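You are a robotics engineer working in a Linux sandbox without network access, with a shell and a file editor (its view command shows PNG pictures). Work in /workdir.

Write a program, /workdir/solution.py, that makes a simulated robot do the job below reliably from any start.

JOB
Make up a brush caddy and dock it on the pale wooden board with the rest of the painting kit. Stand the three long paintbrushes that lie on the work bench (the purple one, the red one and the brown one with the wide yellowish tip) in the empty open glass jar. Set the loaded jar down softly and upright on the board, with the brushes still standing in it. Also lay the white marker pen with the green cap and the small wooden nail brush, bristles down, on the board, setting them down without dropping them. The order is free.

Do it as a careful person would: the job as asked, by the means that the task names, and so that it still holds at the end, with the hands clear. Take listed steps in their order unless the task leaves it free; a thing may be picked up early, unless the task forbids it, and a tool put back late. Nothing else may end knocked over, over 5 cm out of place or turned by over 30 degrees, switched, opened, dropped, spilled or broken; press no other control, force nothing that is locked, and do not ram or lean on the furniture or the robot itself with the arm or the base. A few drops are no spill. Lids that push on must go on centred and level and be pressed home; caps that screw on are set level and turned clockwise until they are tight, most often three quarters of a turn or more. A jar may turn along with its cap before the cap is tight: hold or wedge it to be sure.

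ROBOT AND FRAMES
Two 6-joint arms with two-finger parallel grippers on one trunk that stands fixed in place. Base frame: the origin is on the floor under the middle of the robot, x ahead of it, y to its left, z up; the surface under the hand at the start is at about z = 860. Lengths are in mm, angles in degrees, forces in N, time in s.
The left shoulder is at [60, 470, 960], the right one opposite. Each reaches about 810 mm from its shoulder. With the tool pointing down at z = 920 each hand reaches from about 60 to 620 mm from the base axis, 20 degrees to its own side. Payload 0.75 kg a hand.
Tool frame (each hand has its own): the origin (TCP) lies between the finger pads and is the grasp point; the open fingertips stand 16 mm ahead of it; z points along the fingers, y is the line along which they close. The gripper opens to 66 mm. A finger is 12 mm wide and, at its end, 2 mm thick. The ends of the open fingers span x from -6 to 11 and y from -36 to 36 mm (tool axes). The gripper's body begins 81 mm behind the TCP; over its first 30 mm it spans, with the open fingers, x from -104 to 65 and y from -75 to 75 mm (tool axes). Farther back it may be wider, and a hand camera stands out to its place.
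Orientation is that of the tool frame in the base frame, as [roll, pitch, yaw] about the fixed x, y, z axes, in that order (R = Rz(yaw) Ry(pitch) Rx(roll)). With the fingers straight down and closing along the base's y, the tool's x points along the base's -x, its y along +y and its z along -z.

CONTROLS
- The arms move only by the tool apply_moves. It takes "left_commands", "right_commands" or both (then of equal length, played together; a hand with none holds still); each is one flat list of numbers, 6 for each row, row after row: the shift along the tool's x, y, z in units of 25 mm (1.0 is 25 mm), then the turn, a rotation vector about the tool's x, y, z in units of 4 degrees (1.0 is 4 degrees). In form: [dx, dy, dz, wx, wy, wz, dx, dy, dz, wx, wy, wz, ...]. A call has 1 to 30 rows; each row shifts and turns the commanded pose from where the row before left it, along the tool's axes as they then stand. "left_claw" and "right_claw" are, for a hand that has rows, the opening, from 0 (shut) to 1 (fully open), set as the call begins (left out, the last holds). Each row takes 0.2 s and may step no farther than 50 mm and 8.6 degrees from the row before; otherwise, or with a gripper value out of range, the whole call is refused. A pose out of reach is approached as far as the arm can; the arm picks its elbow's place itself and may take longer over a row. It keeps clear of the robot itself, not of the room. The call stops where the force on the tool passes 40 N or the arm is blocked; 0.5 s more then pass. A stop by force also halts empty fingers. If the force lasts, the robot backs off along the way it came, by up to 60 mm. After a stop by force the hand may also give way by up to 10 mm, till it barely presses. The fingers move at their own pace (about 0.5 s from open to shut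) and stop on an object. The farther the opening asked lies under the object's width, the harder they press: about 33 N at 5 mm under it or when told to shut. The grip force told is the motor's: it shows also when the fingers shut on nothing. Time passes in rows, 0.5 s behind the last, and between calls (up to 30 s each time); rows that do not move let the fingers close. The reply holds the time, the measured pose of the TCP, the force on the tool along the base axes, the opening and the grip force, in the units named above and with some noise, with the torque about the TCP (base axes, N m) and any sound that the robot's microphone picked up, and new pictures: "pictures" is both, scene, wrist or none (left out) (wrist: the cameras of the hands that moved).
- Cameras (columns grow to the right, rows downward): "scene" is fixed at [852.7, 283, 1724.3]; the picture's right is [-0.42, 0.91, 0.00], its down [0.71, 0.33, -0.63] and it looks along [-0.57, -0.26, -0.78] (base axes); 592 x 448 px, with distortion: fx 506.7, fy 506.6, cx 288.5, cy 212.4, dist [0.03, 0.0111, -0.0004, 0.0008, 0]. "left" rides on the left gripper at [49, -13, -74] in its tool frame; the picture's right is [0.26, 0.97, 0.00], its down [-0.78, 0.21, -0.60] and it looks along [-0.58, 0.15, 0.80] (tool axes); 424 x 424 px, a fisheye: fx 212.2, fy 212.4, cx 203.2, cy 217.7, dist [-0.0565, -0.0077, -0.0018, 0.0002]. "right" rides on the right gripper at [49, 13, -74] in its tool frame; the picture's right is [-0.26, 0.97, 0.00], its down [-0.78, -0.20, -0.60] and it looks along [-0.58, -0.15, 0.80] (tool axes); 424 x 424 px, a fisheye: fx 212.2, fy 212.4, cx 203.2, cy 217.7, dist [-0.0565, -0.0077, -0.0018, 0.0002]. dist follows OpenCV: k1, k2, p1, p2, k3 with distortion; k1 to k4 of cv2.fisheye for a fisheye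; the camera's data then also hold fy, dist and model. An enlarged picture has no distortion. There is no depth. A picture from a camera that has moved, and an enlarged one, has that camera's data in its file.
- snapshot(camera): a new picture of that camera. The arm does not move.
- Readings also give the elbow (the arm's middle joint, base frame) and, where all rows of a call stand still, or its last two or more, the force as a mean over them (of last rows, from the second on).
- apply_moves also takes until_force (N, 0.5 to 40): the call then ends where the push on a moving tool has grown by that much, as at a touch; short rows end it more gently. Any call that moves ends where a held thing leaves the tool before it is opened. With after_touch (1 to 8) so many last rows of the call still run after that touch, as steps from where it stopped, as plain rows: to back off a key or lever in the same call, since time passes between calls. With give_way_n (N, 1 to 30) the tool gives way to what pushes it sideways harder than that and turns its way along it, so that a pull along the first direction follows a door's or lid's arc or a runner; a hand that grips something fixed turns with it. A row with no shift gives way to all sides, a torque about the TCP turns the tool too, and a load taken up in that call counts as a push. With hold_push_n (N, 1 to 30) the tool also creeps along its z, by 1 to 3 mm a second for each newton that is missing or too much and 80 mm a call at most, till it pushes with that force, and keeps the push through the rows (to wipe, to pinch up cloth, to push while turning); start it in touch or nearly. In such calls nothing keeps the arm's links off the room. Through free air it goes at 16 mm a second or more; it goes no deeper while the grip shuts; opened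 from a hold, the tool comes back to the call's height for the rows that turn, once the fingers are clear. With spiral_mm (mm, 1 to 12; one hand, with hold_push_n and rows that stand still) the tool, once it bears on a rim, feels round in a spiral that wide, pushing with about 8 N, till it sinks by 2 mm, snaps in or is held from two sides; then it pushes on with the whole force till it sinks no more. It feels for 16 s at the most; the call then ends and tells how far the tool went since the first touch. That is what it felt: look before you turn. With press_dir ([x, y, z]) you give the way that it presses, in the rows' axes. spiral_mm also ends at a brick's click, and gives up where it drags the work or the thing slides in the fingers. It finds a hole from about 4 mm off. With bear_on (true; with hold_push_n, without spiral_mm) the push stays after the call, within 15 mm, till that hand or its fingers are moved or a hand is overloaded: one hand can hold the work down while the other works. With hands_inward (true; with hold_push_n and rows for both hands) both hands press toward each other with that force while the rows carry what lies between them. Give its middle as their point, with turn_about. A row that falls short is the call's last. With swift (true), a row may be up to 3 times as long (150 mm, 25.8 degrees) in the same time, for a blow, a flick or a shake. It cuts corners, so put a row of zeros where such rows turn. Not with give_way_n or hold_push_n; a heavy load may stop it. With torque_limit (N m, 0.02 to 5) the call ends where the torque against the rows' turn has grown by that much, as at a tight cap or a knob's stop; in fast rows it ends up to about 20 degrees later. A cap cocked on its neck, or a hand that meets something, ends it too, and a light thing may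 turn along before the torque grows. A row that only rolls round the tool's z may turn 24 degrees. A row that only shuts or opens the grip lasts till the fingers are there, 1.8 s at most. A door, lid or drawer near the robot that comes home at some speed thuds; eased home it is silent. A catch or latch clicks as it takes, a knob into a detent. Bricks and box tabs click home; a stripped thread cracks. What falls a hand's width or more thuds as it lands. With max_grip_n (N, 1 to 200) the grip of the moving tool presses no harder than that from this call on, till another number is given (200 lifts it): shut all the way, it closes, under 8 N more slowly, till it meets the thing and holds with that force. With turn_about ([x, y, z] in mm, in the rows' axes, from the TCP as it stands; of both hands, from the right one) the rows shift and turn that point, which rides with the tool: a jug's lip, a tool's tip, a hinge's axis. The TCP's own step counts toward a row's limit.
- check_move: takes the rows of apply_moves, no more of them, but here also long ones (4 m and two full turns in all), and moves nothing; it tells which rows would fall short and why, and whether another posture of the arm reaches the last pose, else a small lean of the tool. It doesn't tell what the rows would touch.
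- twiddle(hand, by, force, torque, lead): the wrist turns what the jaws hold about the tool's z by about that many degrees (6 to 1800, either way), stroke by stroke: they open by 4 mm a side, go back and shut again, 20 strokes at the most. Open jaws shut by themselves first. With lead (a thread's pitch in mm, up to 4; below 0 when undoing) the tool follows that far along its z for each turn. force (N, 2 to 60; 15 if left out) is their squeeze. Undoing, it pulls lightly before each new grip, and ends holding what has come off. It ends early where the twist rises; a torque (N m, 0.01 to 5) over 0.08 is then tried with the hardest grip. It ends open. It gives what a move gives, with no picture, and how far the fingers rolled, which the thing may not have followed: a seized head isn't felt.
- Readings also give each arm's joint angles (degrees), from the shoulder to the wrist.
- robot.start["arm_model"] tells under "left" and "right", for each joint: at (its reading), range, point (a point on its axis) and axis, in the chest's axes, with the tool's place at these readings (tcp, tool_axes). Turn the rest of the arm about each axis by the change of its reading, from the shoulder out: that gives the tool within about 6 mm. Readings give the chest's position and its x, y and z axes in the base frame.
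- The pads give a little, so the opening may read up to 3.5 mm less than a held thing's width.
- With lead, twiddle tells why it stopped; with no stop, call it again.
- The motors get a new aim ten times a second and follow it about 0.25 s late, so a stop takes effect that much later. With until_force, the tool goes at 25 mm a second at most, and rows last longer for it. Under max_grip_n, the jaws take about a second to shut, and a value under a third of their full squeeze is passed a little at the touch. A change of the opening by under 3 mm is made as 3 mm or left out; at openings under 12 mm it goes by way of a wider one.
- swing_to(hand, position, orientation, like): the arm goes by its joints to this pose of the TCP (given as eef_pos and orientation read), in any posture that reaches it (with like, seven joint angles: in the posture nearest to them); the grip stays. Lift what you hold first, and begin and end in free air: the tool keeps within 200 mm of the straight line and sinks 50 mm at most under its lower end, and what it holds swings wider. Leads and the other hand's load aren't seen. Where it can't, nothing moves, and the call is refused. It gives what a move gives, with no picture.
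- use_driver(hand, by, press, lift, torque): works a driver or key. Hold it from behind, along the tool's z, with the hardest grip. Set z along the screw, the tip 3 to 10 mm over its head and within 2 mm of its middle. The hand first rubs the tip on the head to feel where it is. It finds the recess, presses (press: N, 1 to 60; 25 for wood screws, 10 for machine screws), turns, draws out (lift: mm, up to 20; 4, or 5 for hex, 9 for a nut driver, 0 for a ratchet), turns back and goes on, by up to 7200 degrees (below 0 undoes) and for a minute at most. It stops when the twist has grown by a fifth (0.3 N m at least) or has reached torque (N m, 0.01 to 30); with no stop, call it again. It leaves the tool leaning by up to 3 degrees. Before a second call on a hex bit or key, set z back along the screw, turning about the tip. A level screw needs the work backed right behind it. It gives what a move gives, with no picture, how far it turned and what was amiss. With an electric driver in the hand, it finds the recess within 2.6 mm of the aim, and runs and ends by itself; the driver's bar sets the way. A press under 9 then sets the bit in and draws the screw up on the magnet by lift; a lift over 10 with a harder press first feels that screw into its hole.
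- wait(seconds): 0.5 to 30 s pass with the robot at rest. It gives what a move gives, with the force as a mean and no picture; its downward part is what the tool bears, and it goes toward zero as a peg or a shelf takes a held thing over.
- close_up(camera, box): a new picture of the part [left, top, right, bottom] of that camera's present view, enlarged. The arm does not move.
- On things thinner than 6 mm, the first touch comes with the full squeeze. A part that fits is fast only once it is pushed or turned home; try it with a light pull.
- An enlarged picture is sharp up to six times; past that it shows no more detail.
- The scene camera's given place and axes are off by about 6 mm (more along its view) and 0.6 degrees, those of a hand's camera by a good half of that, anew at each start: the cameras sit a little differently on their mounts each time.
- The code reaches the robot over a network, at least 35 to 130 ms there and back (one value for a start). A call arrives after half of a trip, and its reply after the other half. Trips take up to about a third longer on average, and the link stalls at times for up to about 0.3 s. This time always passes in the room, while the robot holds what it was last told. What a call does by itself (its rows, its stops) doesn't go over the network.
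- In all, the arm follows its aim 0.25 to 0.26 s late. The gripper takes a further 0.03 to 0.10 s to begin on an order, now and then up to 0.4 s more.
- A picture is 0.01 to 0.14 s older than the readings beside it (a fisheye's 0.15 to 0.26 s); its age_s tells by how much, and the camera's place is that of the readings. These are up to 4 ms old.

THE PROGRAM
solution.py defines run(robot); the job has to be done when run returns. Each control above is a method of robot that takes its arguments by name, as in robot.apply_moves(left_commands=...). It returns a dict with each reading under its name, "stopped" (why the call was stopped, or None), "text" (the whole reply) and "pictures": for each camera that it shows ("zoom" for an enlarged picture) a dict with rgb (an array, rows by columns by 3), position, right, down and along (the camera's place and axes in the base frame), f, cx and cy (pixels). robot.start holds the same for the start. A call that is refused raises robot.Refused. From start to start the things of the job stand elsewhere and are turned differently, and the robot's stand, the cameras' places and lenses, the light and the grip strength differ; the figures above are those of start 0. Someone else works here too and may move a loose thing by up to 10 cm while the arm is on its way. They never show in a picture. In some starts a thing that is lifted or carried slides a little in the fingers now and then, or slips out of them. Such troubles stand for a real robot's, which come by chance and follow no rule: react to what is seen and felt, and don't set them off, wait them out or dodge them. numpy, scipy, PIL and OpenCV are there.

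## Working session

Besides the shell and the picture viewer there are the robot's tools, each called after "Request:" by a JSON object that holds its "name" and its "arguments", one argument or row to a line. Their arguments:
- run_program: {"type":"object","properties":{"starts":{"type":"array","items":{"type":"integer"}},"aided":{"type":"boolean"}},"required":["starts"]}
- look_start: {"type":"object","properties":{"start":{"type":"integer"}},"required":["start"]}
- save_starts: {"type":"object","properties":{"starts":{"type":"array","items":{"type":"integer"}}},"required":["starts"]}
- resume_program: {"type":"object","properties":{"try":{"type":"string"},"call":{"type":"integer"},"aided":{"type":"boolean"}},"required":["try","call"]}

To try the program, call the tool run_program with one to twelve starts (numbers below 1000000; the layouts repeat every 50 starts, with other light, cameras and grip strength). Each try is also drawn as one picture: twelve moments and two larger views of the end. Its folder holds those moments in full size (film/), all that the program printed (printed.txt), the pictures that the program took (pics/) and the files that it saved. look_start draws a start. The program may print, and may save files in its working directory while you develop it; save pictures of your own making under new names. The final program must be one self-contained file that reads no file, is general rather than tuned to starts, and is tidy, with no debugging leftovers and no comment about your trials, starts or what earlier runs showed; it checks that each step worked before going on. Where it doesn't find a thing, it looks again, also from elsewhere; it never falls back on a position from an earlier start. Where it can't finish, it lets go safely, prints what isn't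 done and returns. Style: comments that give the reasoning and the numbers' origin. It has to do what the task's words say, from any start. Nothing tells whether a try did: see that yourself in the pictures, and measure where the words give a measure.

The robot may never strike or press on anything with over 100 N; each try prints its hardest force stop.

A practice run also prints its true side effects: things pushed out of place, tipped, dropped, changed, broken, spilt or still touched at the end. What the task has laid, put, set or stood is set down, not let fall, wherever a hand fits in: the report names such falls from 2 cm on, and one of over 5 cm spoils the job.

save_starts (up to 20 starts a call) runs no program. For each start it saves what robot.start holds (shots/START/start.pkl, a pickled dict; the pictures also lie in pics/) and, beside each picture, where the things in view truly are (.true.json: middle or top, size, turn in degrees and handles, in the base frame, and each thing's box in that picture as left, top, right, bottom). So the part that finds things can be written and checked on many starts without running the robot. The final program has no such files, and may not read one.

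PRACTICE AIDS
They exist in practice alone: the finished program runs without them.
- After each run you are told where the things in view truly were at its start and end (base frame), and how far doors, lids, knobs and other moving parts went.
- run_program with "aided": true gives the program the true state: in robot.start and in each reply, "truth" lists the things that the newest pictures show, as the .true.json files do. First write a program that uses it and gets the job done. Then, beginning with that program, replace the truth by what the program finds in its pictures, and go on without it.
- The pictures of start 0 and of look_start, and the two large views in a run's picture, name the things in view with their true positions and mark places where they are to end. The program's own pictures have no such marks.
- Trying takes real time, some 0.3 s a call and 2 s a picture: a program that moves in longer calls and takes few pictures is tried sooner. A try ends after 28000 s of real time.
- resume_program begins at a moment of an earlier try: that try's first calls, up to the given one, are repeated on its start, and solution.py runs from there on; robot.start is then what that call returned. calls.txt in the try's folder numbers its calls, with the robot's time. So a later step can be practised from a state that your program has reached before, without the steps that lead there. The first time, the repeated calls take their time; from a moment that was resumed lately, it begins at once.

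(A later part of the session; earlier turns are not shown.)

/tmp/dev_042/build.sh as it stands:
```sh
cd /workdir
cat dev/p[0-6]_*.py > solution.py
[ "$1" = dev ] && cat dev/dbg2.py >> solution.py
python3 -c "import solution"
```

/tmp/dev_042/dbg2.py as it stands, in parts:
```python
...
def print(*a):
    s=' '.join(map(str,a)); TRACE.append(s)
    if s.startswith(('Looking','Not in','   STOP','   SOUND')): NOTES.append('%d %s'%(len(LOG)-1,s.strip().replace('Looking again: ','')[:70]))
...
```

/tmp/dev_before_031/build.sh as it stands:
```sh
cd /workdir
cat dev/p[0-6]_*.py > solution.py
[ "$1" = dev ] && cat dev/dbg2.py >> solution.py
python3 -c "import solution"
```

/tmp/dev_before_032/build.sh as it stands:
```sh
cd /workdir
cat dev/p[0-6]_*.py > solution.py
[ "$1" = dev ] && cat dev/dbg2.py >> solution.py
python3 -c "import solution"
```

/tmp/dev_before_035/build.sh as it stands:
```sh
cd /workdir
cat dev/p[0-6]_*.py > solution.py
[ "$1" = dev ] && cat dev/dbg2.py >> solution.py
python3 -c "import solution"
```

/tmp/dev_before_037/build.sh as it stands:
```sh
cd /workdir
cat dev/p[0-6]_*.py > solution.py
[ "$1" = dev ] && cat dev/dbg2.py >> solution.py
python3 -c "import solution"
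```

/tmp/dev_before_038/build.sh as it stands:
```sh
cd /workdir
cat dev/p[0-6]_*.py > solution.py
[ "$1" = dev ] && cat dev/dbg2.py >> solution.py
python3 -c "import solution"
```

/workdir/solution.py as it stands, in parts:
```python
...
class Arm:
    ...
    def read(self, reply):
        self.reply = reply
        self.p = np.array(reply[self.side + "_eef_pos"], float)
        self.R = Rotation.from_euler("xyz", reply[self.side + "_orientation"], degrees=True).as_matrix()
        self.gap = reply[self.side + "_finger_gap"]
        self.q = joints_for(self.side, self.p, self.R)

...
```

Request:
{"name": "run_program", "arguments": {
  "starts": [2039,505,938,289,107,589,323,914],
  "aided": true
}}

```text
start 2039: the program ran to its end; ended at 392 s after 230 calls; force stops 0; side effects: none; picture: runs/056_start2039/film.png
truly, at the start (base frame, mm): purple flat brush middle [453.0, 378.0, 865.0], turned -97.0 degrees; open empty jar middle [539.0, 127.0, 903.0], turned -40.0 degrees; red flat brush middle [354.0, 242.0, 865.0], turned -84.0 degrees; wide bristle brush middle [480.0, -256.0, 865.0], turned 88.0 degrees; birch painting panel middle [309.0, -10.0, 869.0], turned -180.0 degrees; marker pen middle [251.0, 201.0, 869.0], turned 95.0 degrees; nail brush middle [301.0, -199.0, 877.0], turned 179.0 degrees; red pigment jar middle [632.0, -83.0, 917.0], turned -90.0 degrees; red-stained jar lid middle [597.0, 12.0, 865.0], turned 90.0 degrees; pigment spoon middle [600.0, 275.0, 867.0], turned 5.0 degrees; lilac tissue middle [599.0, -203.0, 860.0], its own corners [[577.0, -126.0, 860.0], [526.0, -235.0, 860.0], [621.0, -279.0, 860.0], [672.0, -171.0, 860.0]], 100% lying open; navy jar lid middle [634.0, 131.0, 865.0],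 turned -90.0 degrees; pencil middle [621.0, -142.0, 863.0], turned 157.0 degrees; white tissue middle [597.0, -224.0, 861.0], its own corners [[568.0, -150.0, 861.0], [527.0, -262.0, 860.0], [625.0, -298.0, 860.0], [666.0, -186.0, 862.0]], 100% lying open
truly, at the end (base frame, mm): purple flat brush middle [378.0, -33.0, 973.0], turned -2.0 degrees; open empty jar middle [354.0, -31.0, 921.0], turned -39.0 degrees; red flat brush middle [374.0, -23.0, 968.0], turned 5.0 degrees; wide bristle brush middle [373.0, -44.0, 971.0], turned -8.0 degrees; birch painting panel middle [309.0, -10.0, 869.0], turned -180.0 degrees; marker pen middle [310.0, 36.0, 887.0], turned 0.0 degrees; nail brush middle [271.0, -22.0, 895.0], turned 42.0 degrees; weighing dish middle [400.0, 590.0, 875.0], turned -90.0 degrees; recipe card middle [330.0, -730.0, 860.0], its own corners [[288.0, -669.0, 860.0], [296.0, -796.0, 860.0], [372.0, -791.0, 860.0], [363.0, -664.0, 860.0]], 100% lying open; batch stamp middle [480.0, -670.0, 899.0], turned -90.0 degrees; ink pad middle [380.0, -900.0, 868.0], turned -90.0 degrees
truly, parts that move: right hot plate heat dial turns from 210 (shut) to 0 (open) degrees: 210 at the start, 210 to 210 on the way, 210 at the end
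OK calls 231 cpu 62 inset [9, 9, 10] apart [8, 24, 14] | ~46 nail brush [ 43 -58   0]; 46 the nail brush is not where it was; 60 regrip 35; 66 regrip 35

start 505: the program ran to its end; ended at 337 s after 193 calls; force stops 0; side effects: none; picture: runs/056_start505/film.png
truly, at the start (base frame, mm): purple flat brush middle [434.0, 170.0, 865.0], turned -92.0 degrees; open empty jar middle [493.0, -35.0, 903.0], turned -17.0 degrees; red flat brush middle [393.0, 224.0, 865.0], turned 86.0 degrees; wide bristle brush middle [469.0, -391.0, 865.0], turned 109.0 degrees; birch painting panel middle [319.0, -84.0, 869.0], turned -66.0 degrees; marker pen middle [259.0, 166.0, 869.0], turned 82.0 degrees; nail brush middle [287.0, -304.0, 877.0], turned 51.0 degrees; red-stained jar lid middle [597.0, -87.0, 865.0], turned 90.0 degrees; pigment spoon middle [600.0, 175.0, 867.0], turned 5.0 degrees; red pigment jar middle [632.0, -183.0, 917.0], turned -90.0 degrees
truly, at the end (base frame, mm): purple flat brush middle [377.0, -112.0, 973.0], turned -1.0 degrees; open empty jar middle [353.0, -116.0, 921.0], turned -16.0 degrees; red flat brush middle [371.0, -104.0, 971.0], turned -7.0 degrees; wide bristle brush middle [374.0, -123.0, 970.0], turned -7.0 degrees; birch painting panel middle [316.0, -85.0, 869.0], turned -66.0 degrees; marker pen middle [273.0, -107.0, 887.0], turned 114.0 degrees; nail brush middle [311.0, -44.0, 895.0], turned 73.0 degrees; weighing dish middle [400.0, 490.0, 875.0], turned -90.0 degrees; batch stamp middle [480.0, -770.0, 899.0], turned -90.0 degrees
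truly, parts that move: right hot plate heat dial turns from 210 (shut) to 0 (open) degrees: 210 at the start, 210 to 210 on the way, 210 at the end
OK calls 194 cpu 48 inset [7, 7, 10] apart [10, 25, 13] | 60 regrip 35; 67 regrip 35

start 938: the program ran to its end; ended at 333 s after 218 calls; force stops 0; side effects: none; picture: runs/056_start938/film.png
truly, at the start (base frame, mm): purple flat brush middle [352.0, 211.0, 865.0], turned -88.0 degrees; open empty jar middle [404.0, -5.0, 903.0], turned 87.0 degrees; red flat brush middle [395.0, 161.0, 865.0], turned 86.0 degrees; wide bristle brush middle [371.0, -297.0, 865.0], turned -57.0 degrees; birch painting panel middle [389.0, -123.0, 869.0], turned 177.0 degrees; marker pen middle [258.0, 134.0, 869.0], turned -85.0 degrees; nail brush middle [230.0, -281.0, 877.0], turned 119.0 degrees; red pigment jar middle [582.0, -183.0, 917.0], turned -90.0 degrees; red-stained jar lid middle [547.0, -87.0, 865.0], turned 90.0 degrees; lilac tissue middle [549.0, -303.0, 860.0], its own corners [[527.0, -226.0, 860.0], [476.0, -334.0, 860.0], [571.0, -379.0, 860.0], [622.0, -271.0, 860.0]], 100% lying open; pencil middle [571.0, -242.0, 863.0], turned 157.0 degrees; white tissue middle [547.0, -324.0, 861.0], its own corners [[518.0, -250.0, 861.0], [477.0, -362.0, 860.0], [575.0, -398.0, 860.0], [616.0, -286.0, 862.0]], 100% lying open; violet pigment jar middle [620.0, -108.0, 917.0], turned -90.0 degrees; navy jar lid middle [584.0, 31.0, 865.0], turned -90.0 degrees; ochre pigment jar middle [644.0, -228.0, 918.0], turned -90.0 degrees; pigment spoon middle [550.0, 175.0, 867.0], turned 5.0 degrees
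truly, at the end (base frame, mm): purple flat brush middle [454.0, -77.0, 976.0], turned 21.0 degrees; open empty jar middle [440.0, -96.0, 921.0], turned 95.0 degrees; red flat brush middle [461.0, -89.0, 969.0], turned 4.0 degrees; wide bristle brush middle [462.0, -99.0, 970.0], turned -3.0 degrees; birch painting panel middle [388.0, -125.0, 869.0], turned 178.0 degrees; marker pen middle [376.0, -156.0, 886.0], turned 177.0 degrees; nail brush middle [350.0, -102.0, 895.0], turned 134.0 degrees; recipe card middle [280.0, -830.0, 860.0], its own corners [[238.0, -769.0, 860.0], [247.0, -896.0, 860.0], [322.0, -891.0, 860.0], [313.0, -764.0, 860.0]], 100% lying open; batch stamp middle [430.0, -770.0, 899.0], turned -90.0 degrees
truly, parts that move: right hot plate heat dial turns from 210 (shut) to 0 (open) degrees: 210 at the start, 210 to 210 on the way, 210 at the end
OK calls 219 cpu 54 inset [11, 2, 0] apart [2, 20, 20] | 63 regrip 35

start 289: the program ran to its end; ended at 359 s after 213 calls; force stops 0; side effects: none; picture: runs/056_start289/film.png
truly, at the start (base frame, mm): purple flat brush middle [453.0, 378.0, 865.0], turned -97.0 degrees; open empty jar middle [539.0, 127.0, 903.0], turned -40.0 degrees; red flat brush middle [354.0, 242.0, 865.0], turned -84.0 degrees; wide bristle brush middle [480.0, -256.0, 865.0], turned 88.0 degrees; birch painting panel middle [309.0, -10.0, 869.0], turned -180.0 degrees; marker pen middle [251.0, 201.0, 869.0], turned 95.0 degrees; nail brush middle [301.0, -199.0, 877.0], turned 179.0 degrees; batch stamp middle [480.0, -670.0, 899.0], turned -90.0 degrees; recipe card middle [330.0, -730.0, 860.0], its own corners [[288.0, -669.0, 860.0], [297.0, -796.0, 860.0], [372.0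, -791.0, 860.0], [363.0, -664.0, 860.0]], 100% lying open; pigment spoon middle [600.0, 275.0, 867.0], turned 5.0 degrees; navy jar lid middle [634.0, 131.0, 865.0], turned -90.0 degrees; red-stained jar lid middle [597.0, 13.0, 865.0], turned 90.0 degrees
truly, at the end (base frame, mm): purple flat brush middle [378.0, -41.0, 973.0], turned -23.0 degrees; open empty jar middle [356.0, -33.0, 921.0], turned -60.0 degrees; red flat brush middle [377.0, -30.0, 968.0], turned -17.0 degrees; wide bristle brush middle [370.0, -48.0, 973.0], turned -14.0 degrees; birch painting panel middle [309.0, -10.0, 869.0], turned -180.0 degrees; marker pen middle [313.0, 31.0, 887.0], turned 0.0 degrees; nail brush middle [274.0, -25.0, 895.0], turned -139.0 degrees; weighing dish middle [400.0, 590.0, 875.0], turned -90.0 degrees; recipe card middle [330.0, -730.0, 860.0], its own corners [[288.0, -669.0, 860.0], [297.0, -796.0, 860.0], [372.0, -791.0, 860.0], [363.0, -664.0, 860.0]], 100% lying open; batch stamp middle [480.0, -670.0, 899.0], turned -90.0 degrees; porcelain muller middle [535.0, 610.0, 911.0], turned -90.0 degrees; ink pad middle [380.0, -900.0, 868.0], turned -90.0 degrees
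truly, parts that move: right hot plate heat dial turns from 210 (shut) to 0 (open) degrees: 210 at the start, 210 to 210 on the way, 210 at the end
OK calls 214 cpu 54 inset [14, 10, 8] apart [7, 21, 11] | 53 regrip 35; 58 regrip 35

start 107: the program ran to its end; ended at 373 s after 215 calls; force stops 0; side effects: none; picture: runs/056_start107/film.png
truly, at the start (base frame, mm): purple flat brush middle [521.0, 160.0, 865.0], turned 78.0 degrees; open empty jar middle [514.0, -2.0, 903.0], turned 85.0 degrees; red flat brush middle [398.0, 319.0, 865.0], turned 90.0 degrees; wide bristle brush middle [445.0, -138.0, 865.0], turned 169.0 degrees; birch painting panel middle [358.0, 9.0, 869.0], turned 86.0 degrees; marker pen middle [317.0, 269.0, 869.0], turned -101.0 degrees; nail brush middle [412.0, -268.0, 877.0], turned 146.0 degrees
truly, at the end (base frame, mm): purple flat brush middle [396.0, 60.0, 978.0], turned -19.0 degrees; open empty jar middle [378.0, 54.0, 921.0], turned 79.0 degrees; red flat brush middle [398.0, 54.0, 967.0], turned -9.0 degrees; wide bristle brush middle [397.0, 43.0, 972.0], turned -1.0 degrees; birch painting panel middle [358.0, 9.0, 869.0], turned 86.0 degrees; marker pen middle [315.0, 13.0, 887.0], turned 90.0 degrees; nail brush middle [380.0, -38.0, 895.0], turned -51.0 degrees; recipe card middle [380.0, -730.0, 860.0], its own corners [[338.0, -669.0, 860.0], [347.0, -796.0, 860.0], [422.0, -791.0, 860.0], [413.0, -664.0, 860.0]], 100% lying open; weighing dish middle [450.0, 590.0, 875.0], turned -90.0 degrees; pestle middle [407.0, 779.0, 954.0], turned -34.0 degrees; mortar middle [436.0, 760.0, 905.0], turned -60.0 degrees; batch stamp middle [530.0, -670.0, 899.0], turned -90.0 degrees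; porcelain muller middle [585.0, 610.0, 911.0], turned -90.0 degrees
OK calls 216 cpu 56 inset [8, 0, 10] apart [17, 21, 19] | 63 regrip 35; 143 the purple brush lies the other way round; 174 tip at [-0.  2. 21.]; 196 regrip 54

start 589: the program ran to its end; ended at 408 s after 247 calls; force stops 0; side effects: none; picture: runs/056_start589/film.png
truly, at the start (base frame, mm): purple flat brush middle [453.0, 378.0, 865.0], turned -97.0 degrees; open empty jar middle [539.0, 127.0, 903.0], turned -40.0 degrees; red flat brush middle [354.0, 242.0, 865.0], turned -84.0 degrees; wide bristle brush middle [480.0, -256.0, 865.0], turned 88.0 degrees; birch painting panel middle [309.0, -10.0, 869.0], turned -180.0 degrees; marker pen middle [251.0, 201.0, 869.0], turned 95.0 degrees; nail brush middle [301.0, -199.0, 877.0], turned 179.0 degrees; red-stained jar lid middle [597.0, 12.0, 865.0], turned 90.0 degrees; red pigment jar middle [632.0, -83.0, 917.0], turned -90.0 degrees; lilac tissue middle [599.0, -203.0, 860.0], its own corners [[577.0, -126.0, 860.0], [526.0, -235.0, 860.0], [621.0, -279.0, 860.0], [672.0, -171.0, 860.0]], 100% lying open; pigment spoon middle [600.0, 275.0, 867.0], turned 5.0 degrees; pencil middle [621.0, -142.0, 863.0], turned 157.0 degrees; white tissue middle [597.0, -224.0, 861.0], its own corners [[568.0, -150.0, 861.0], [527.0, -262.0, 860.0], [625.0, -298.0, 860.0], [666.0, -186.0, 862.0]], 100% lying open; navy jar lid middle [634.0, 131.0, 865.0], turned -90.0 degrees; violet pigment jar middle [670.0, -8.0, 917.0], turned -90.0 degrees
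truly, at the end (base frame, mm): purple flat brush middle [376.0, -30.0, 973.0], turned -8.0 degrees; open empty jar middle [353.0, -26.0, 921.0], turned -43.0 degrees; red flat brush middle [372.0, -19.0, 968.0], turned -2.0 degrees; wide bristle brush middle [370.0, -39.0, 971.0], turned -11.0 degrees; birch painting panel middle [309.0, -10.0, 869.0], turned -180.0 degrees; marker pen middle [307.0, 34.0, 887.0], turned 1.0 degrees; nail brush middle [265.0, -30.0, 895.0], turned 43.0 degrees; weighing dish middle [400.0, 590.0, 875.0], turned -90.0 degrees; recipe card middle [330.0, -730.0, 860.0], its own corners [[288.0, -669.0, 860.0], [296.0, -796.0, 860.0], [372.0, -791.0, 860.0], [363.0, -664.0, 860.0]], 100% lying open; batch stamp middle [480.0, -670.0, 899.0], turned -90.0 degrees; porcelain muller middle [535.0, 610.0, 911.0], turned -90.0 degrees; ink pad middle [380.0, -900.0, 868.0], turned -90.0 degrees
truly, parts that move: right hot plate heat dial turns from 210 (shut) to 0 (open) degrees: 210 at the start, 210 to 210 on the way, 210 at the end; left hot plate heat dial turns from 210 (shut) to 0 (open) degrees: 210 at the start, 210 to 210 on the way, 210 at the end
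OK calls 248 cpu 56 inset [10, 4, 12] apart [14, 19, 14] | 64 regrip 35; 210 tip at [ 4. -9. 22.]

start 323: the program ran to its end; ended at 323 s after 193 calls; force stops 0; side effects: none; picture: runs/056_start323/film.png
truly, at the start (base frame, mm): purple flat brush middle [412.0, 310.0, 865.0], turned -80.0 degrees; open empty jar middle [417.0, -44.0, 903.0], turned -106.0 degrees; red flat brush middle [308.0, 248.0, 865.0], turned 68.0 degrees; wide bristle brush middle [410.0, -304.0, 865.0], turned 90.0 degrees; birch painting panel middle [262.0, -6.0, 869.0], turned -68.0 degrees; marker pen middle [218.0, 184.0, 869.0], turned -93.0 degrees; nail brush middle [352.0, -304.0, 877.0], turned -92.0 degrees; red pigment jar middle [582.0, -133.0, 917.0], turned -90.0 degrees; red-stained jar lid middle [547.0, -37.0, 865.0], turned 90.0 degrees; navy jar lid middle [584.0, 81.0, 865.0], turned -90.0 degrees; lilac tissue middle [549.0, -253.0, 860.0], its own corners [[527.0, -176.0, 860.0], [476.0, -284.0, 860.0], [571.0, -329.0, 860.0], [622.0, -221.0, 860.0]], 100% lying open; pigment spoon middle [550.0, 225.0, 867.0], turned 5.0 degrees; white tissue middle [547.0, -274.0, 861.0], its own corners [[518.0, -200.0, 861.0], [477.0, -312.0, 860.0], [575.0, -348.0, 860.0], [616.0, -236.0, 862.0]], 100% lying open; pencil middle [571.0, -192.0, 863.0], turned 157.0 degrees; violet pigment jar middle [620.0, -58.0, 917.0], turned -90.0 degrees
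truly, at the end (base frame, mm): purple flat brush middle [320.0, -45.0, 976.0], turned -13.0 degrees; open empty jar middle [303.0, -46.0, 921.0], turned -107.0 degrees; red flat brush middle [322.0, -36.0, 969.0], turned -6.0 degrees; wide bristle brush middle [323.0, -53.0, 970.0], turned -10.0 degrees; birch painting panel middle [263.0, -6.0, 869.0], turned -68.0 degrees; marker pen middle [223.0, -25.0, 887.0], turned -70.0 degrees; nail brush middle [274.0, 36.0, 895.0], turned -109.0 degrees; weighing dish middle [350.0, 540.0, 875.0], turned -90.0 degrees; recipe card middle [280.0, -780.0, 860.0], its own corners [[238.0, -719.0, 860.0], [247.0, -846.0, 860.0], [322.0, -841.0, 860.0], [313.0, -714.0, 860.0]], 100% lying open; batch stamp middle [430.0, -720.0, 899.0], turned -90.0 degrees
truly, parts that move: right hot plate heat dial turns from 210 (shut) to 0 (open) degrees: 210 at the start, 210 to 210 on the way, 210 at the end
OK calls 194 cpu 50 inset [9, 0, 4] apart [21, 26, 14] | ~20 marker pen [14 61  0]; 20 the marker is not where it was; 61 regrip 35; 67 regrip 35

start 914: the program ran to its end; ended at 368 s after 209 calls; force stops 0; side effects: none; picture: runs/056_start914/film.png
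truly, at the start (base frame, mm): purple flat brush middle [431.0, 308.0, 865.0], turned 120.0 degrees; open empty jar middle [531.0, 97.0, 903.0], turned -40.0 degrees; red flat brush middle [350.0, 220.0, 865.0], turned -90.0 degrees; wide bristle brush middle [496.0, -259.0, 865.0], turned -100.0 degrees; birch painting panel middle [324.0, -35.0, 869.0], turned -103.0 degrees; marker pen middle [290.0, 229.0, 869.0], turned -72.0 degrees; nail brush middle [343.0, -224.0, 877.0], turned 94.0 degrees; red-stained jar lid middle [597.0, -38.0, 865.0], turned 90.0 degrees; red pigment jar middle [632.0, -133.0, 917.0], turned -90.0 degrees
truly, at the end (base frame, mm): purple flat brush middle [378.0, -2.0, 973.0], turned -5.0 degrees; open empty jar middle [354.0, 1.0, 921.0], turned -45.0 degrees; red flat brush middle [374.0, 8.0, 968.0], turned -1.0 degrees; wide bristle brush middle [372.0, -13.0, 971.0], turned -12.0 degrees; birch painting panel middle [325.0, -36.0, 869.0], turned -103.0 degrees; marker pen middle [280.0, -26.0, 887.0], turned -102.0 degrees; nail brush middle [334.0, -80.0, 895.0], turned -63.0 degrees; weighing dish middle [400.0, 540.0, 875.0], turned -90.0 degrees; mortar middle [386.0, 710.0, 905.0], turned -60.0 degrees; recipe card middle [330.0, -780.0, 860.0], its own corners [[288.0, -719.0, 860.0], [296.0, -846.0, 860.0], [372.0, -841.0, 860.0], [363.0, -714.0, 860.0]], 100% lying open; batch stamp middle [480.0, -720.0, 899.0], turned -90.0 degrees; porcelain muller middle [535.0, 560.0, 911.0], turned -90.0 degrees
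truly, parts that move: right hot plate heat dial turns from 210 (shut) to 0 (open) degrees: 210 at the start, 210 to 210 on the way, 210 at the end
OK calls 210 cpu 59 inset [8, 6, 12] apart [16, 25, 11] | 58 regrip 35; 63 regrip 35
```

```bash
cd /workdir; sh dev/build.sh; cat > /tmp/jz3.py <<'E'
import re,glob,sys
for f in sorted(glob.glob('/workdir/runs/%s_*/trace.txt'%sys.argv[1])):
    cur=None
    for l in open(f):
        m=re.match(r'(\d+) pick_jar\s+<(\w+)',l)
        if m: cur=[f.split('/')[3],m[2]]
        m=re.match(r'\s+(\d+) fit_jar -> <jar \[(.*?)\]',l)
        if m and cur: cur.append(round(float(m[2].split()[2])))
        m=re.match(r'\s+\d+ grip -> ([\d.]+) z ([\d.]+)',l)
        if m and cur: cur.append('gap %s z %s'%(m[1],m[2]))
        if cur and re.match(r'\d+ (bring_to|survey)',l): print(*cur); cur=None
E
python /tmp/jz3.py 056
```

```text
056_start107 left 848 845 842 gap 58.2 z 943.2 gap 54.2 z 951.1
056_start2039 left 846 844 852 gap 55.2 z 944.8
056_start2039 right 858 860 860 gap 54.9 z 958.7
056_start289 left 843 851 847 gap 55.2 z 944.3
056_start289 left 860 853 861 gap 53.7 z 957.8
056_start323 left 855 860 866 gap 54.9 z 953.2
056_start505 right 850 850 846 gap 53.2 z 945.4
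056_start589 left 843 850 854 gap 55.4 z 946.3
056_start589 right 854 853 857 gap 54.7 z 956.3
056_start914 left 858 864 866 gap 55.1 z 953.5
056_start914 left 885 886 884 gap 55.0 z 973.3
056_start938 right 843 847 850 gap 55.2 z 947.4
```

```bash
cd /workdir && cmp solution.py /tmp/solution_056.py && echo same; wc -l solution.py; python -c "import ast;ast.parse(open('solution.py').read())"; grep -n "open(\|truth\|pickle" solution.py | head; ls; ls runs 2>/dev/null | tail -5
```

```text
same
1691 solution.py
dev
pics
runs
shots
solution.py
start0
view
056_start323
056_start505
056_start589
056_start914
056_start938
```

```bash
cd /workdir && ls runs | sed 's/.*start//' | sort -n | uniq | tr '\n' ' '
```

```text
0 1 2 3 4 5 6 7 8 9 10 11 12 13 14 15 16 17 18 19 20 21 22 23 24 25 26 27 28 29 30 31 32 33 34 35 36 37 38 39 40 41 42 43 44 45 46 47 48 49 57 63 66 72 86 101 107 126 150 151 153 155 158 181 182 200 213 224 235 252 256 267 278 289 301 312 323 334 355 356 366 377 388 405 416 427 438 459 460 470 481 502 505 507 509 513 517 520 526 530 533 539 552 559 561 567 580 589 603 614 625 636 658 663 669 671 682 702 713 724 735 756 764 768 777 789 801 812 823 834 855 866 878 887 900 903 904 905 908 909 910 911 914 915 918 919 920 921 922 925 926 929 930 931 932 933 936 938 967 1004 1006 1013 1019 1021 1027 1033 1036 1040 1042 1047 1048 1068 1169 1270 2001 2005 2009 2012 2016 2020 2024 2028 2031 2035 2039 2048 
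```

```bash
cd /workdir && sed -n 1,420p solution.py
```

```text
"""Make up the brush caddy and dock it on the board, with the marker and the nail brush beside it.

The work goes in rounds. A round parks the hands, surveys the bench with the fixed camera and moves the
one thing that is easiest to move. So each step is checked by the next survey, and whatever has slipped
or been shifted is found again where it now lies.

Things are recognised by their shapes, drawn as the camera would see them and matched against maps of
colour and edges. The soft arms err by more than the jar's mouth allows, so each pick is homed in with
the hand camera, heights are felt by touch, and what is held is sighted before it is let go.

Lengths are in mm and angles in degrees, in the base frame unless another is named.
"""
import copy
from collections import Counter
from itertools import product

import cv2
import numpy as np
from scipy.spatial import ConvexHull
from scipy.spatial.transform import Rotation

# ------------------------------------------------------------------ geometry

UP = np.array([0.0, 0.0, 1.0])


def turn(axis, degrees):
    return Rotation.from_rotvec(np.asarray(axis, float) * np.radians(degrees)).as_matrix()


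def heading(degrees):
    return np.array([np.cos(np.radians(degrees)), np.sin(np.radians(degrees)), 0.0])


def bearing(v):
    return float(np.degrees(np.arctan2(v[1], v[0])))


def wrap(degrees, period=360.0):
    return (degrees + period / 2) % period - period / 2


def unit(v):
    return v / np.linalg.norm(v)


def at_height(p, z):
    return np.array([p[0], p[1], z], float)


def tool_axes(azimuth, tilt):
    """Fingers down with the tool's x along `azimuth`, then leant by `tilt` toward that side.

    A negative tilt leans the other way, which puts the hand camera underneath."""
    h, t = heading(azimuth), np.radians(tilt)
    x, z = h * np.cos(t) + UP * np.sin(t), h * np.sin(t) - UP * np.cos(t)
    return np.column_stack([x, np.cross(z, x), z])


# Link lengths and joint ranges as robot.start["arm_model"] gives them.
SHOULDER = {"left": np.array([60.0, 470.0, 960.0]), "right": np.array([60.0, -470.0, 960.0])}
SIGN = {"left": 1, "right": -1}
UPPER_ARM, FOREARM, WRIST_TO_TCP, ELBOW_OFFSET = 305.9, 300.0, 199.8, 11.3
JOINT_LOW = np.array([-175, -104, 2, -175, -105, -175.0])
JOINT_HIGH = np.array([175, 70, 178, 175, 126, 175.0])
STRAIGHT_WRIST = np.array([[0, 0, 1], [0, 1, 0], [-1, 0, 0.0]])


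def joints_for(side, p, R):
    """Joint angles (elbow up, wrist bent downward) for a tool pose, or None out of reach."""
    w = p - WRIST_TO_TCP * R[:, 2] - SHOULDER[side]
    d = np.linalg.norm(w)
    if not 120 < d < UPPER_ARM + FOREARM:
        return None
    rise = np.degrees(np.arcsin(w[2] / d))
    upper = rise + np.degrees(np.arccos((UPPER_ARM**2 + d**2 - FOREARM**2) / (2 * UPPER_ARM * d)))
    fore = rise - np.degrees(np.arccos((FOREARM**2 + d**2 - UPPER_ARM**2) / (2 * FOREARM * d)))
    M = (turn(UP, bearing(w)) @ turn([0, 1, 0], -fore)).T @ R @ STRAIGHT_WRIST.T
    wrist = np.degrees([np.arctan2(M[1, 0], -M[2, 0]), np.arccos(np.clip(M[0, 0], -1, 1)),
                        np.arctan2(M[0, 1], M[0, 2])])
    shoulder = 90 - upper - ELBOW_OFFSET
    return np.array([bearing(w), shoulder, 90 - shoulder - fore, *wrist])


def pose_at(side, q):
    """The tool's place and axes at the joint angles q."""
    waist = turn(UP, q[0])
    upper = waist @ turn([0, 1, 0], q[1] + ELBOW_OFFSET - 90)
    fore = waist @ turn([0, 1, 0], q[1] + q[2] - 90)
    R = fore @ turn([1, 0, 0], q[3]) @ turn([0, 1, 0], q[4]) @ turn([1, 0, 0], q[5]) @ STRAIGHT_WRIST
    return SHOULDER[side] + UPPER_ARM * upper[:, 0] + FOREARM * fore[:, 0] + WRIST_TO_TCP * R[:, 2], R


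def reachable(side, p, R):
    """Joints for a pose that lies well inside every limit, else None.

    The wrist stays bent by 14 degrees or more: near straight, a small step of the
    tool takes a half turn of the forearm. The elbow stays 15 degrees short of stretched.
    The last joint keeps 10 degrees in hand for what the hand camera may correct."""
    q = joints_for(side, p, R)
    if q is None or np.any(q < JOINT_LOW + 4) or np.any(q > JOINT_HIGH - 3):
        return None
    return q if q[4] >= 14 and q[2] >= 26 and abs(q[5]) <= 165 else None


FINGER_TIP = 16.0       # ahead of the TCP
FINGER_ENDS = [0, 1, 5, 6]      # the front two of each finger's five pieces


def block(x, y, z):
    return np.array([(a, b, c) for a in x for b in y for c in z], float)


def finger_bodies(gap):
    """Both fingers in the tool frame, as convex pieces: they widen and thicken behind the tips."""
    # Along the tool's z: the place, half the width (about x = 3) and the thickness.
    stations = [(FINGER_TIP, 5, 2), (4, 8, 6.5), (-10, 12, 12), (-35, 19, 20), (-52, 26, 24), (-72, 26, 24)]
    return [np.vstack([block((3 - w, 3 + w), (side * gap / 2, side * (gap / 2 + t)), [z]) for z, w, t in pair])
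            for side in (-1, 1) for pair in zip(stations, stations[1:])]


def hand_bodies(gap):
    """The whole hand in the tool frame: fingers, their rail, the two cameras' mounts and the wrist."""
    return finger_bodies(gap) + [block((-24, 24), (-75, 75), (-100, -72)), block((-112, -24), (-25, 25), (-135, -83)),
                                 block((24, 65), (-24, 24), (-100, -70)), block((-40, 25), (-35, 35), (-200, -100))]


# -------------------------------------------------------------------- things

BENCH_Z = 860.0
BOARD_HEIGHT, JAR_HEIGHT = 18.0, 86.0
JAR_RADIUS, RIM_RADIUS, MOUTH_RADIUS = 33.5, 28.0, 23.0


def rod(*stations):
    """Outline from (distance along the thing, width) pairs."""
    s = np.array(stations, float)
    return np.vstack([s * [1, 0.5], s[::-1] * [1, -0.5]])


def slab(length, width, corner):
    """Outline of a rectangle with rounded corners."""
    a = np.radians(np.concatenate([np.linspace(k, k + 90, 5) for k in (0, 90, 180, 270)]))
    signs = np.repeat([[1, 1], [-1, 1], [-1, -1], [1, -1]], 5, axis=0)
    return signs * [length / 2 - corner, width / 2 - corner] + corner * np.column_stack([np.cos(a), np.sin(a)])


def circle(radius):
    return slab(2 * radius, 2 * radius, radius)


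def cylinder(first, last, radius=9):
    """Points on the ends of a cylinder that lies along x."""
    return np.array([(x, y, radius + z) for x in (first, last) for y, z in circle(radius)])


# Shapes in mm, measured in rectified close-ups; +x runs to the bristles or to the cap.
# cue: the map it shows in. level: height of the outline that is matched, above its support.
# enough: the score that confirms it in a close-up. near: the same from just above it, where less of it shows.
# grip: the point that the fingers take, `ahead` of the TCP; it is `width` thick, and they come `gap` apart.
# spare: how much higher than that it can still be held.
# hue: (R - G, B - G) of a handle, in logs, against the bench.
HANDLE = dict(cue="thin", level=5, height=10, enough=0.6, near=0.5, ahead=11, width=9, gap=34, spare=2.5)
THINGS = {
    "board": dict(cue="wood", level=BOARD_HEIGHT, height=BOARD_HEIGHT, enough=0.4, near=0.35,
                  outline=slab(180, 130, 1)),
    "jar": dict(cue="glass", level=JAR_HEIGHT - 1, height=JAR_HEIGHT, enough=0.45, near=0.22,
                outline=circle(JAR_RADIUS), grip=(0, 0, 83), ahead=7, width=2 * RIM_RADIUS, gap=66, spare=7),
    "nail brush": dict(cue="wood", level=32, height=34, enough=0.5, near=0.4, outline=slab(95, 36, 12),
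                       grip=(0, 0, 25), ahead=7, width=36, gap=62, spare=3),
    "marker": dict(cue="green", level=9, height=18, enough=0.55, near=0.35, outline=rod((-67.5, 18), (67.5, 18)),
                   grip=(2, 0, 9), ahead=7, width=18, gap=42, spare=4),
    "purple brush": dict(HANDLE, grip=(20, 0, 5), hue=(0.22, 0.17), outline=rod(
        (-103, 3.5), (-45, 9), (-10, 10), (45, 9.5), (83, 14), (103, 16))),
    "red brush": dict(HANDLE, grip=(26, 0, 5), hue=(0.56, 0.1), outline=rod(
        (-97, 2.5), (-45, 7), (0, 9.5), (50, 9), (82, 13), (97, 14))),
    "brown brush": dict(HANDLE, grip=(18, 0, 5), hue=(0.22, -0.25), outline=rod(
        (-99.5, 3), (-35, 9.5), (30, 9.5), (66, 14), (90, 22), (99.5, 18))),
}
BRUSHES = ["purple brush", "red brush", "brown brush"]
HANGING_LEAN = 5        # of a brush that is held on end, away from the hand


def hanging(azimuth):
    """The direction from the tip to the bristles of a brush that is held on end."""
    return turn(heading(azimuth + 90), HANGING_LEAN) @ UP


class Sighting:
    """Where a thing was seen: `p` is the point of its support under its middle."""

    def __init__(self, name, p, yaw=0.0, score=0.0):
        self.name, self.p, self.yaw, self.score = name, np.asarray(p, float), float(yaw), float(score)
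        self.lead = 0.0         # how much better a brush fits this way round than end for end

    def place(self, points):
        """Points of the thing's own frame in the base frame."""
        points = np.atleast_2d(np.asarray(points, float))
        return self.p + points @ turn(UP, self.yaw)[:, :points.shape[1]].T

    def body(self, margin=0.0):
        """Corners of the prism that holds the thing, `margin` wider all round."""
        outline = THINGS[self.name]["outline"]
        foot = self.place(outline + margin * np.sign(outline))
        return np.vstack([foot, foot + UP * THINGS[self.name]["height"]])

    def ring(self, height, scale=1.0):
        """Points about 5 mm apart along the outline, `height` above the support."""
        corners = THINGS[self.name]["outline"] * scale
        corners = np.vstack([corners, corners[:1]])
        run = np.append(0, np.cumsum(np.linalg.norm(np.diff(corners, axis=0), axis=1)))
        steps = np.arange(0, run[-1], 5)
        return self.place(np.column_stack([np.interp(steps, run, c) for c in corners.T])) + UP * height

    def surface(self):
        """Points on the thing's sides and top."""
        top = THINGS[self.name]["height"]
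        return np.vstack([self.ring(z) for z in np.arange(top, 0, -15)] + [self.ring(top, s) for s in (0.3, 0.65)])

    def inset(self, points):
        """How far the outermost of the points lies inside this thing's rectangle, seen from above."""
        own = (np.atleast_2d(points) - self.p) @ turn(UP, self.yaw)
        return (THINGS[self.name]["outline"].max(0) - np.abs(own[:, :2])).min()


# -------------------------------------------------------------------- seeing

UNSURE = 0.35       # the cue's value at a point out of sight, which speaks neither for a thing nor against it


def ramp(values, low, high):
    return np.clip((values - low) / (high - low), 0, 1).astype(np.float32)


def disc(pixels):
    size = int(round(pixels)) | 1
    return cv2.getStructuringElement(cv2.MORPH_ELLIPSE, (size, size))


def filled(shape, outlines):
    """Outlines (in pixels) drawn into a 0/1 image."""
    image = np.zeros(shape, np.uint8)
    for outline in outlines:
        cv2.fillPoly(image, [np.round(np.asarray(outline) * 16).astype(np.int32)], 1, shift=4)
    return image


def hull(points):
    return cv2.convexHull(np.asarray(points, np.float32))[:, 0]


class View:
    """A picture with its camera. `hidden` are convex bodies that block the view."""

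    def __init__(self, picture, hidden=()):
        self.camera = picture
        self.position = np.asarray(picture["position"], float)
        self.axes = np.column_stack([picture[k] for k in ("right", "down", "along")])
        self.rgb = np.asarray(picture["rgb"], np.float32)
        shape = self.rgb.shape[:2]
        self.clear = 1 - filled(shape, [hull(self.project(body)) for body in hidden])
        if picture.get("model") == "fisheye":
            # The lens draws a circle as wide as the picture; the corners stay black.
            v, u = np.indices(shape)
            self.clear[np.hypot(u - shape[1] / 2, v - shape[0] / 2) > shape[0] / 2 - 5] = 0
        self.white = np.ones(3, np.float32)
        colours, seen = self.sample(self.grid(np.array([430, 0, BENCH_Z]), (220, 600), 5))
        if seen.sum() > 20:
            # The pale blue bench is the brightest thing in blue; only shining wood comes near, and that is redder.
            colours = colours[seen & (colours[..., 2] > 0.8 * np.percentile(colours[seen, 2], 97))]
            warmth = colours[:, 0] / colours[:, 2]
            self.white = np.median(colours[warmth < np.percentile(warmth, 10) + 0.1], axis=0)

    def without(self, bodies):
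        """The same view with more bodies blocking it."""
        view = copy.copy(self)
        view.clear = self.clear & ~filled(self.clear.shape, [hull(self.project(body)) for body in bodies])
        return view

    def project(self, points):
        c = self.camera
        x, y, z = np.moveaxis((np.asarray(points, float) - self.position) @ self.axes, -1, 0)
        if c.get("model") == "fisheye":
            k, r = c["dist"], np.hypot(x, y) + 1e-9
            t = np.minimum(np.arctan2(r, z), 1.5)
            scale = t * (1 + k[0] * t**2 + k[1] * t**4 + k[2] * t**6 + k[3] * t**8) / r
            x, y = x * scale, y * scale
        else:
            x, y = x / np.maximum(z, 1), y / np.maximum(z, 1)
            if c.get("dist") is not None:
                k, r2 = c["dist"], np.minimum(x * x + y * y, 2)
                scale = 1 + k[0] * r2 + k[1] * r2**2 + k[4] * r2**3
                x, y = (x * scale + 2 * k[2] * x * y + k[3] * (r2 + 2 * x * x),
                        y * scale + k[2] * (r2 + 2 * y * y) + 2 * k[3] * x * y)
        return np.stack([c["cx"] + c["f"] * x, c["cy"] + c.get("fy", c["f"]) * y], -1)

    @staticmethod
    def grid(centre, half, mm, axes=np.eye(3)):
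        """Points of a plane about `centre`: columns along axes[:, 0], rows along axes[:, 1]."""
        nu, nv = (int(round(h / mm)) for h in half)
        v, u = np.mgrid[-nv:nv + 1, -nu:nu + 1] * float(mm)
        return centre + u[..., None] * axes[:, 0] + v[..., None] * axes[:, 1]

    def sample(self, points, mm=0.0):
        """Colours (1 is the bench's) at a grid of points, and which of the points are in sight."""
        at = np.clip(self.project(points), -5, 2000).astype(np.float32)
        rgb = self.rgb
        middle = points[points.shape[0] // 2, points.shape[1] // 2]
        pixels = mm * self.camera["f"] / np.linalg.norm(middle - self.position)
        if pixels > 1.5:                # a coarse grid would skip thin lines
            rgb = cv2.GaussianBlur(rgb, (0, 0), 0.35 * pixels)
        colours = cv2.remap(rgb, at[..., 0], at[..., 1], cv2.INTER_LINEAR, borderMode=cv2.BORDER_REPLICATE)
        seen = cv2.remap(self.clear, at[..., 0], at[..., 1], cv2.INTER_NEAREST) > 0
        return (colours + 4) / self.white, seen

    def cast(self, points, through, normal=UP):
        """Where the camera's rays through the points meet a plane."""
        rays = np.asarray(points, float) - self.position
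        return self.position + rays * ((through - self.position) @ normal / (rays @ normal))[..., None]


def bare(view, points, mm=0.0):
    """Which points of a grid show the bench and nothing else."""
    colours, seen = view.sample(points, mm)
    return seen & (colours.min(-1) > 0.7) & (np.ptp(colours, axis=-1) < 0.12)


def surroundings(colours, pixels):
    """The colours with every dark feature narrower than `pixels` painted over."""
    smooth = cv2.GaussianBlur(colours, (0, 0), 0.8)
    return cv2.morphologyEx(smooth, cv2.MORPH_CLOSE, np.ones((int(pixels) | 1,) * 2, np.uint8))


def cue_map(cue, view, points, mm):
    """How much each point of a grid looks like a kind of thing: 0 to 1, UNSURE where it can't be told."""
    colours, seen = view.sample(points, mm)
    r, g, b = np.moveaxis(np.log(colours), -1, 0)
    if cue == "thin":       # brushes keep under 0.6 of the light in some channel, shadows over 0.85
        backdrop = surroundings(colours, 28 / mm)
        likeness, sure = ramp((colours / backdrop).min(-1), 0.85, 0.6), backdrop[..., 1] > 0.45
    elif cue == "green":
        likeness, sure = ramp(g - np.maximum(r, b), 0.06, 0.22), True
    elif cue == "wood":
        # The brighter wood looks, the less of its colour is left: a third under a sheen, a fifth if overexposed.
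        gain = 1 + 2 * ramp(r, -0.2, 0.15) + 3 * ramp(view.white.min(), 250, 258) * ramp(g, -0.1, -0.03)
        likeness = ramp((r - b) * gain, 0.12, 0.3) * ramp((g - b) * gain, 0.05, 0.15)
        # Dark wood may be a side in the shade or the floor beyond the bench.
        likeness, sure = likeness * (1 - (1 - UNSURE) * ramp(r, -0.45, -0.7)), True
    elif cue == "lines":    # the edges of glass refract into lines a millimetre wide
        grey = np.clip(128 + 70 * g, 0, 255).astype(np.uint8)
        fine = np.abs(grey / 70 - cv2.medianBlur(grey, int(4 / mm) | 1) / 70)
        likeness, sure = ramp(cv2.GaussianBlur(fine, (0, 0), 0.8 / mm), 0.02, 0.1), True
    else:                   # glass, twice: the bench seen through it is grey, and its edges are narrow dark lines
        grey = ramp((colours / surroundings(colours, 100 / mm)).mean(-1), 0.92, 0.72) * ramp(g, -1.3, -0.95)
        dark = ramp((colours / surroundings(colours, 14 / mm)).mean(-1), 0.95, 0.8)
        likeness = np.dstack([grey, dark]) * ramp(colours.max(-1) / colours.min(-1), 1.4, 1.2)[..., None]
        seen, sure = seen[..., None], True
    return np.where(seen & sure, likeness, UNSURE).astype(np.float32)


def edge_field(image, faint):
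    """Edges as vectors at twice their angle, so that it doesn't matter which side is the brighter.

    Their length nears 1 where the slope per pixel is well over `faint`."""
    down, right = np.gradient(cv2.GaussianBlur(image.astype(np.float32), (0, 0), 1), axis=(0, 1))
    slope = np.atleast_3d(right + 1j * down)
    field = (slope**2).sum(-1) / ((np.abs(slope)**2).sum(-1) + faint**2)
    return np.dstack([field.real, field.imag]).astype(np.float32)


def edge_map(view, points, mm, faint=0.06):
    """The sharp edges on a grid of points; shadows and wood grain change by under 0.03 a mm."""
    colours, seen = view.sample(points, mm)
    return edge_field(np.log(colours + 0.05), faint * mm) * seen[..., None]


def glass_edges(view, points, mm):
    """Edges as faint as those of glass, less those of the dark brushes, which would pass for a side of the jar."""
    dark = (view.sample(points, mm)[0][..., 1] < 0.4).astype(np.uint8)
    broad = cv2.dilate(cv2.morphologyEx(dark, cv2.MORPH_OPEN, disc(3.5 / mm)), disc(7 / mm))
    return edge_map(view, points, mm, 0.02) * (1 - broad)[..., None]


def wood_edges(view, points, mm):
    """The sharp edges that have wood on one side at least."""
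    wood = (cue_map("wood", view, points, mm) > 0.3).astype(np.uint8)
    return edge_map(view, points, mm) * cv2.dilate(wood, disc(5 / mm))[..., None]


def change_map(view, before, points, tint=0.0):
    """How much a grid of points differs from an earlier view, the hand's soft shadows aside.

    What is looked for is dark, and may not show against a dark ground with at least that tint."""
    (now, seen), (then, seen_then) = view.sample(points), before.sample(points)
    change = cv2.GaussianBlur(np.log((now + 0.05) / (then + 0.05)), (0, 0), 1)
    # A shadow dims all colours alike, by a fifth at most.
    likeness = np.maximum(ramp(np.abs(change).max(-1), 0.18, 0.4), ramp(np.ptp(change, axis=-1), 0.1, 0.25))
    alike = (then[..., 1] < 0.45) & (np.ptp(then, axis=-1) >= tint)
    likeness = np.where(alike, np.maximum(likeness, UNSURE), likeness)
    return np.where(seen & seen_then, likeness, UNSURE).astype(np.float32)


class Sheet:
    """A sheet through `centre`, on which bodies are drawn as the camera sees them. It is level unless given axes."""

    def __init__(self, view, centre, size, mm, axes=np.eye(3)):
        self.view, self.centre, self.mm, self.half, self.axes = view, centre, mm, int(size / mm), axes

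    def draw(self, *bodies, convex=True):
        shadows = (self.view.cast(body, self.centre, self.axes[:, 2]) - self.centre for body in bodies)
        outlines = [shadow @ self.axes[:, :2] / self.mm + self.half for shadow in shadows]
        return filled((2 * self.half + 1,) * 2, map(hull, outlines) if convex else outlines)

    def stencil(self, parts, body, beyond=None):
        """Weights that sum to 1 over the parts and to -1 over a 7 mm band round them, off the body."""
        band = cv2.dilate(np.max(parts, axis=0), disc(17 / self.mm)) & ~body
        gaps = [band] if beyond is None else [band, beyond]
        return sum(sign * mask / max(mask.sum(), 1) / len(masks)
                   for sign, masks in ((1.0, parts), (-1.0, gaps)) for mask in masks)
```

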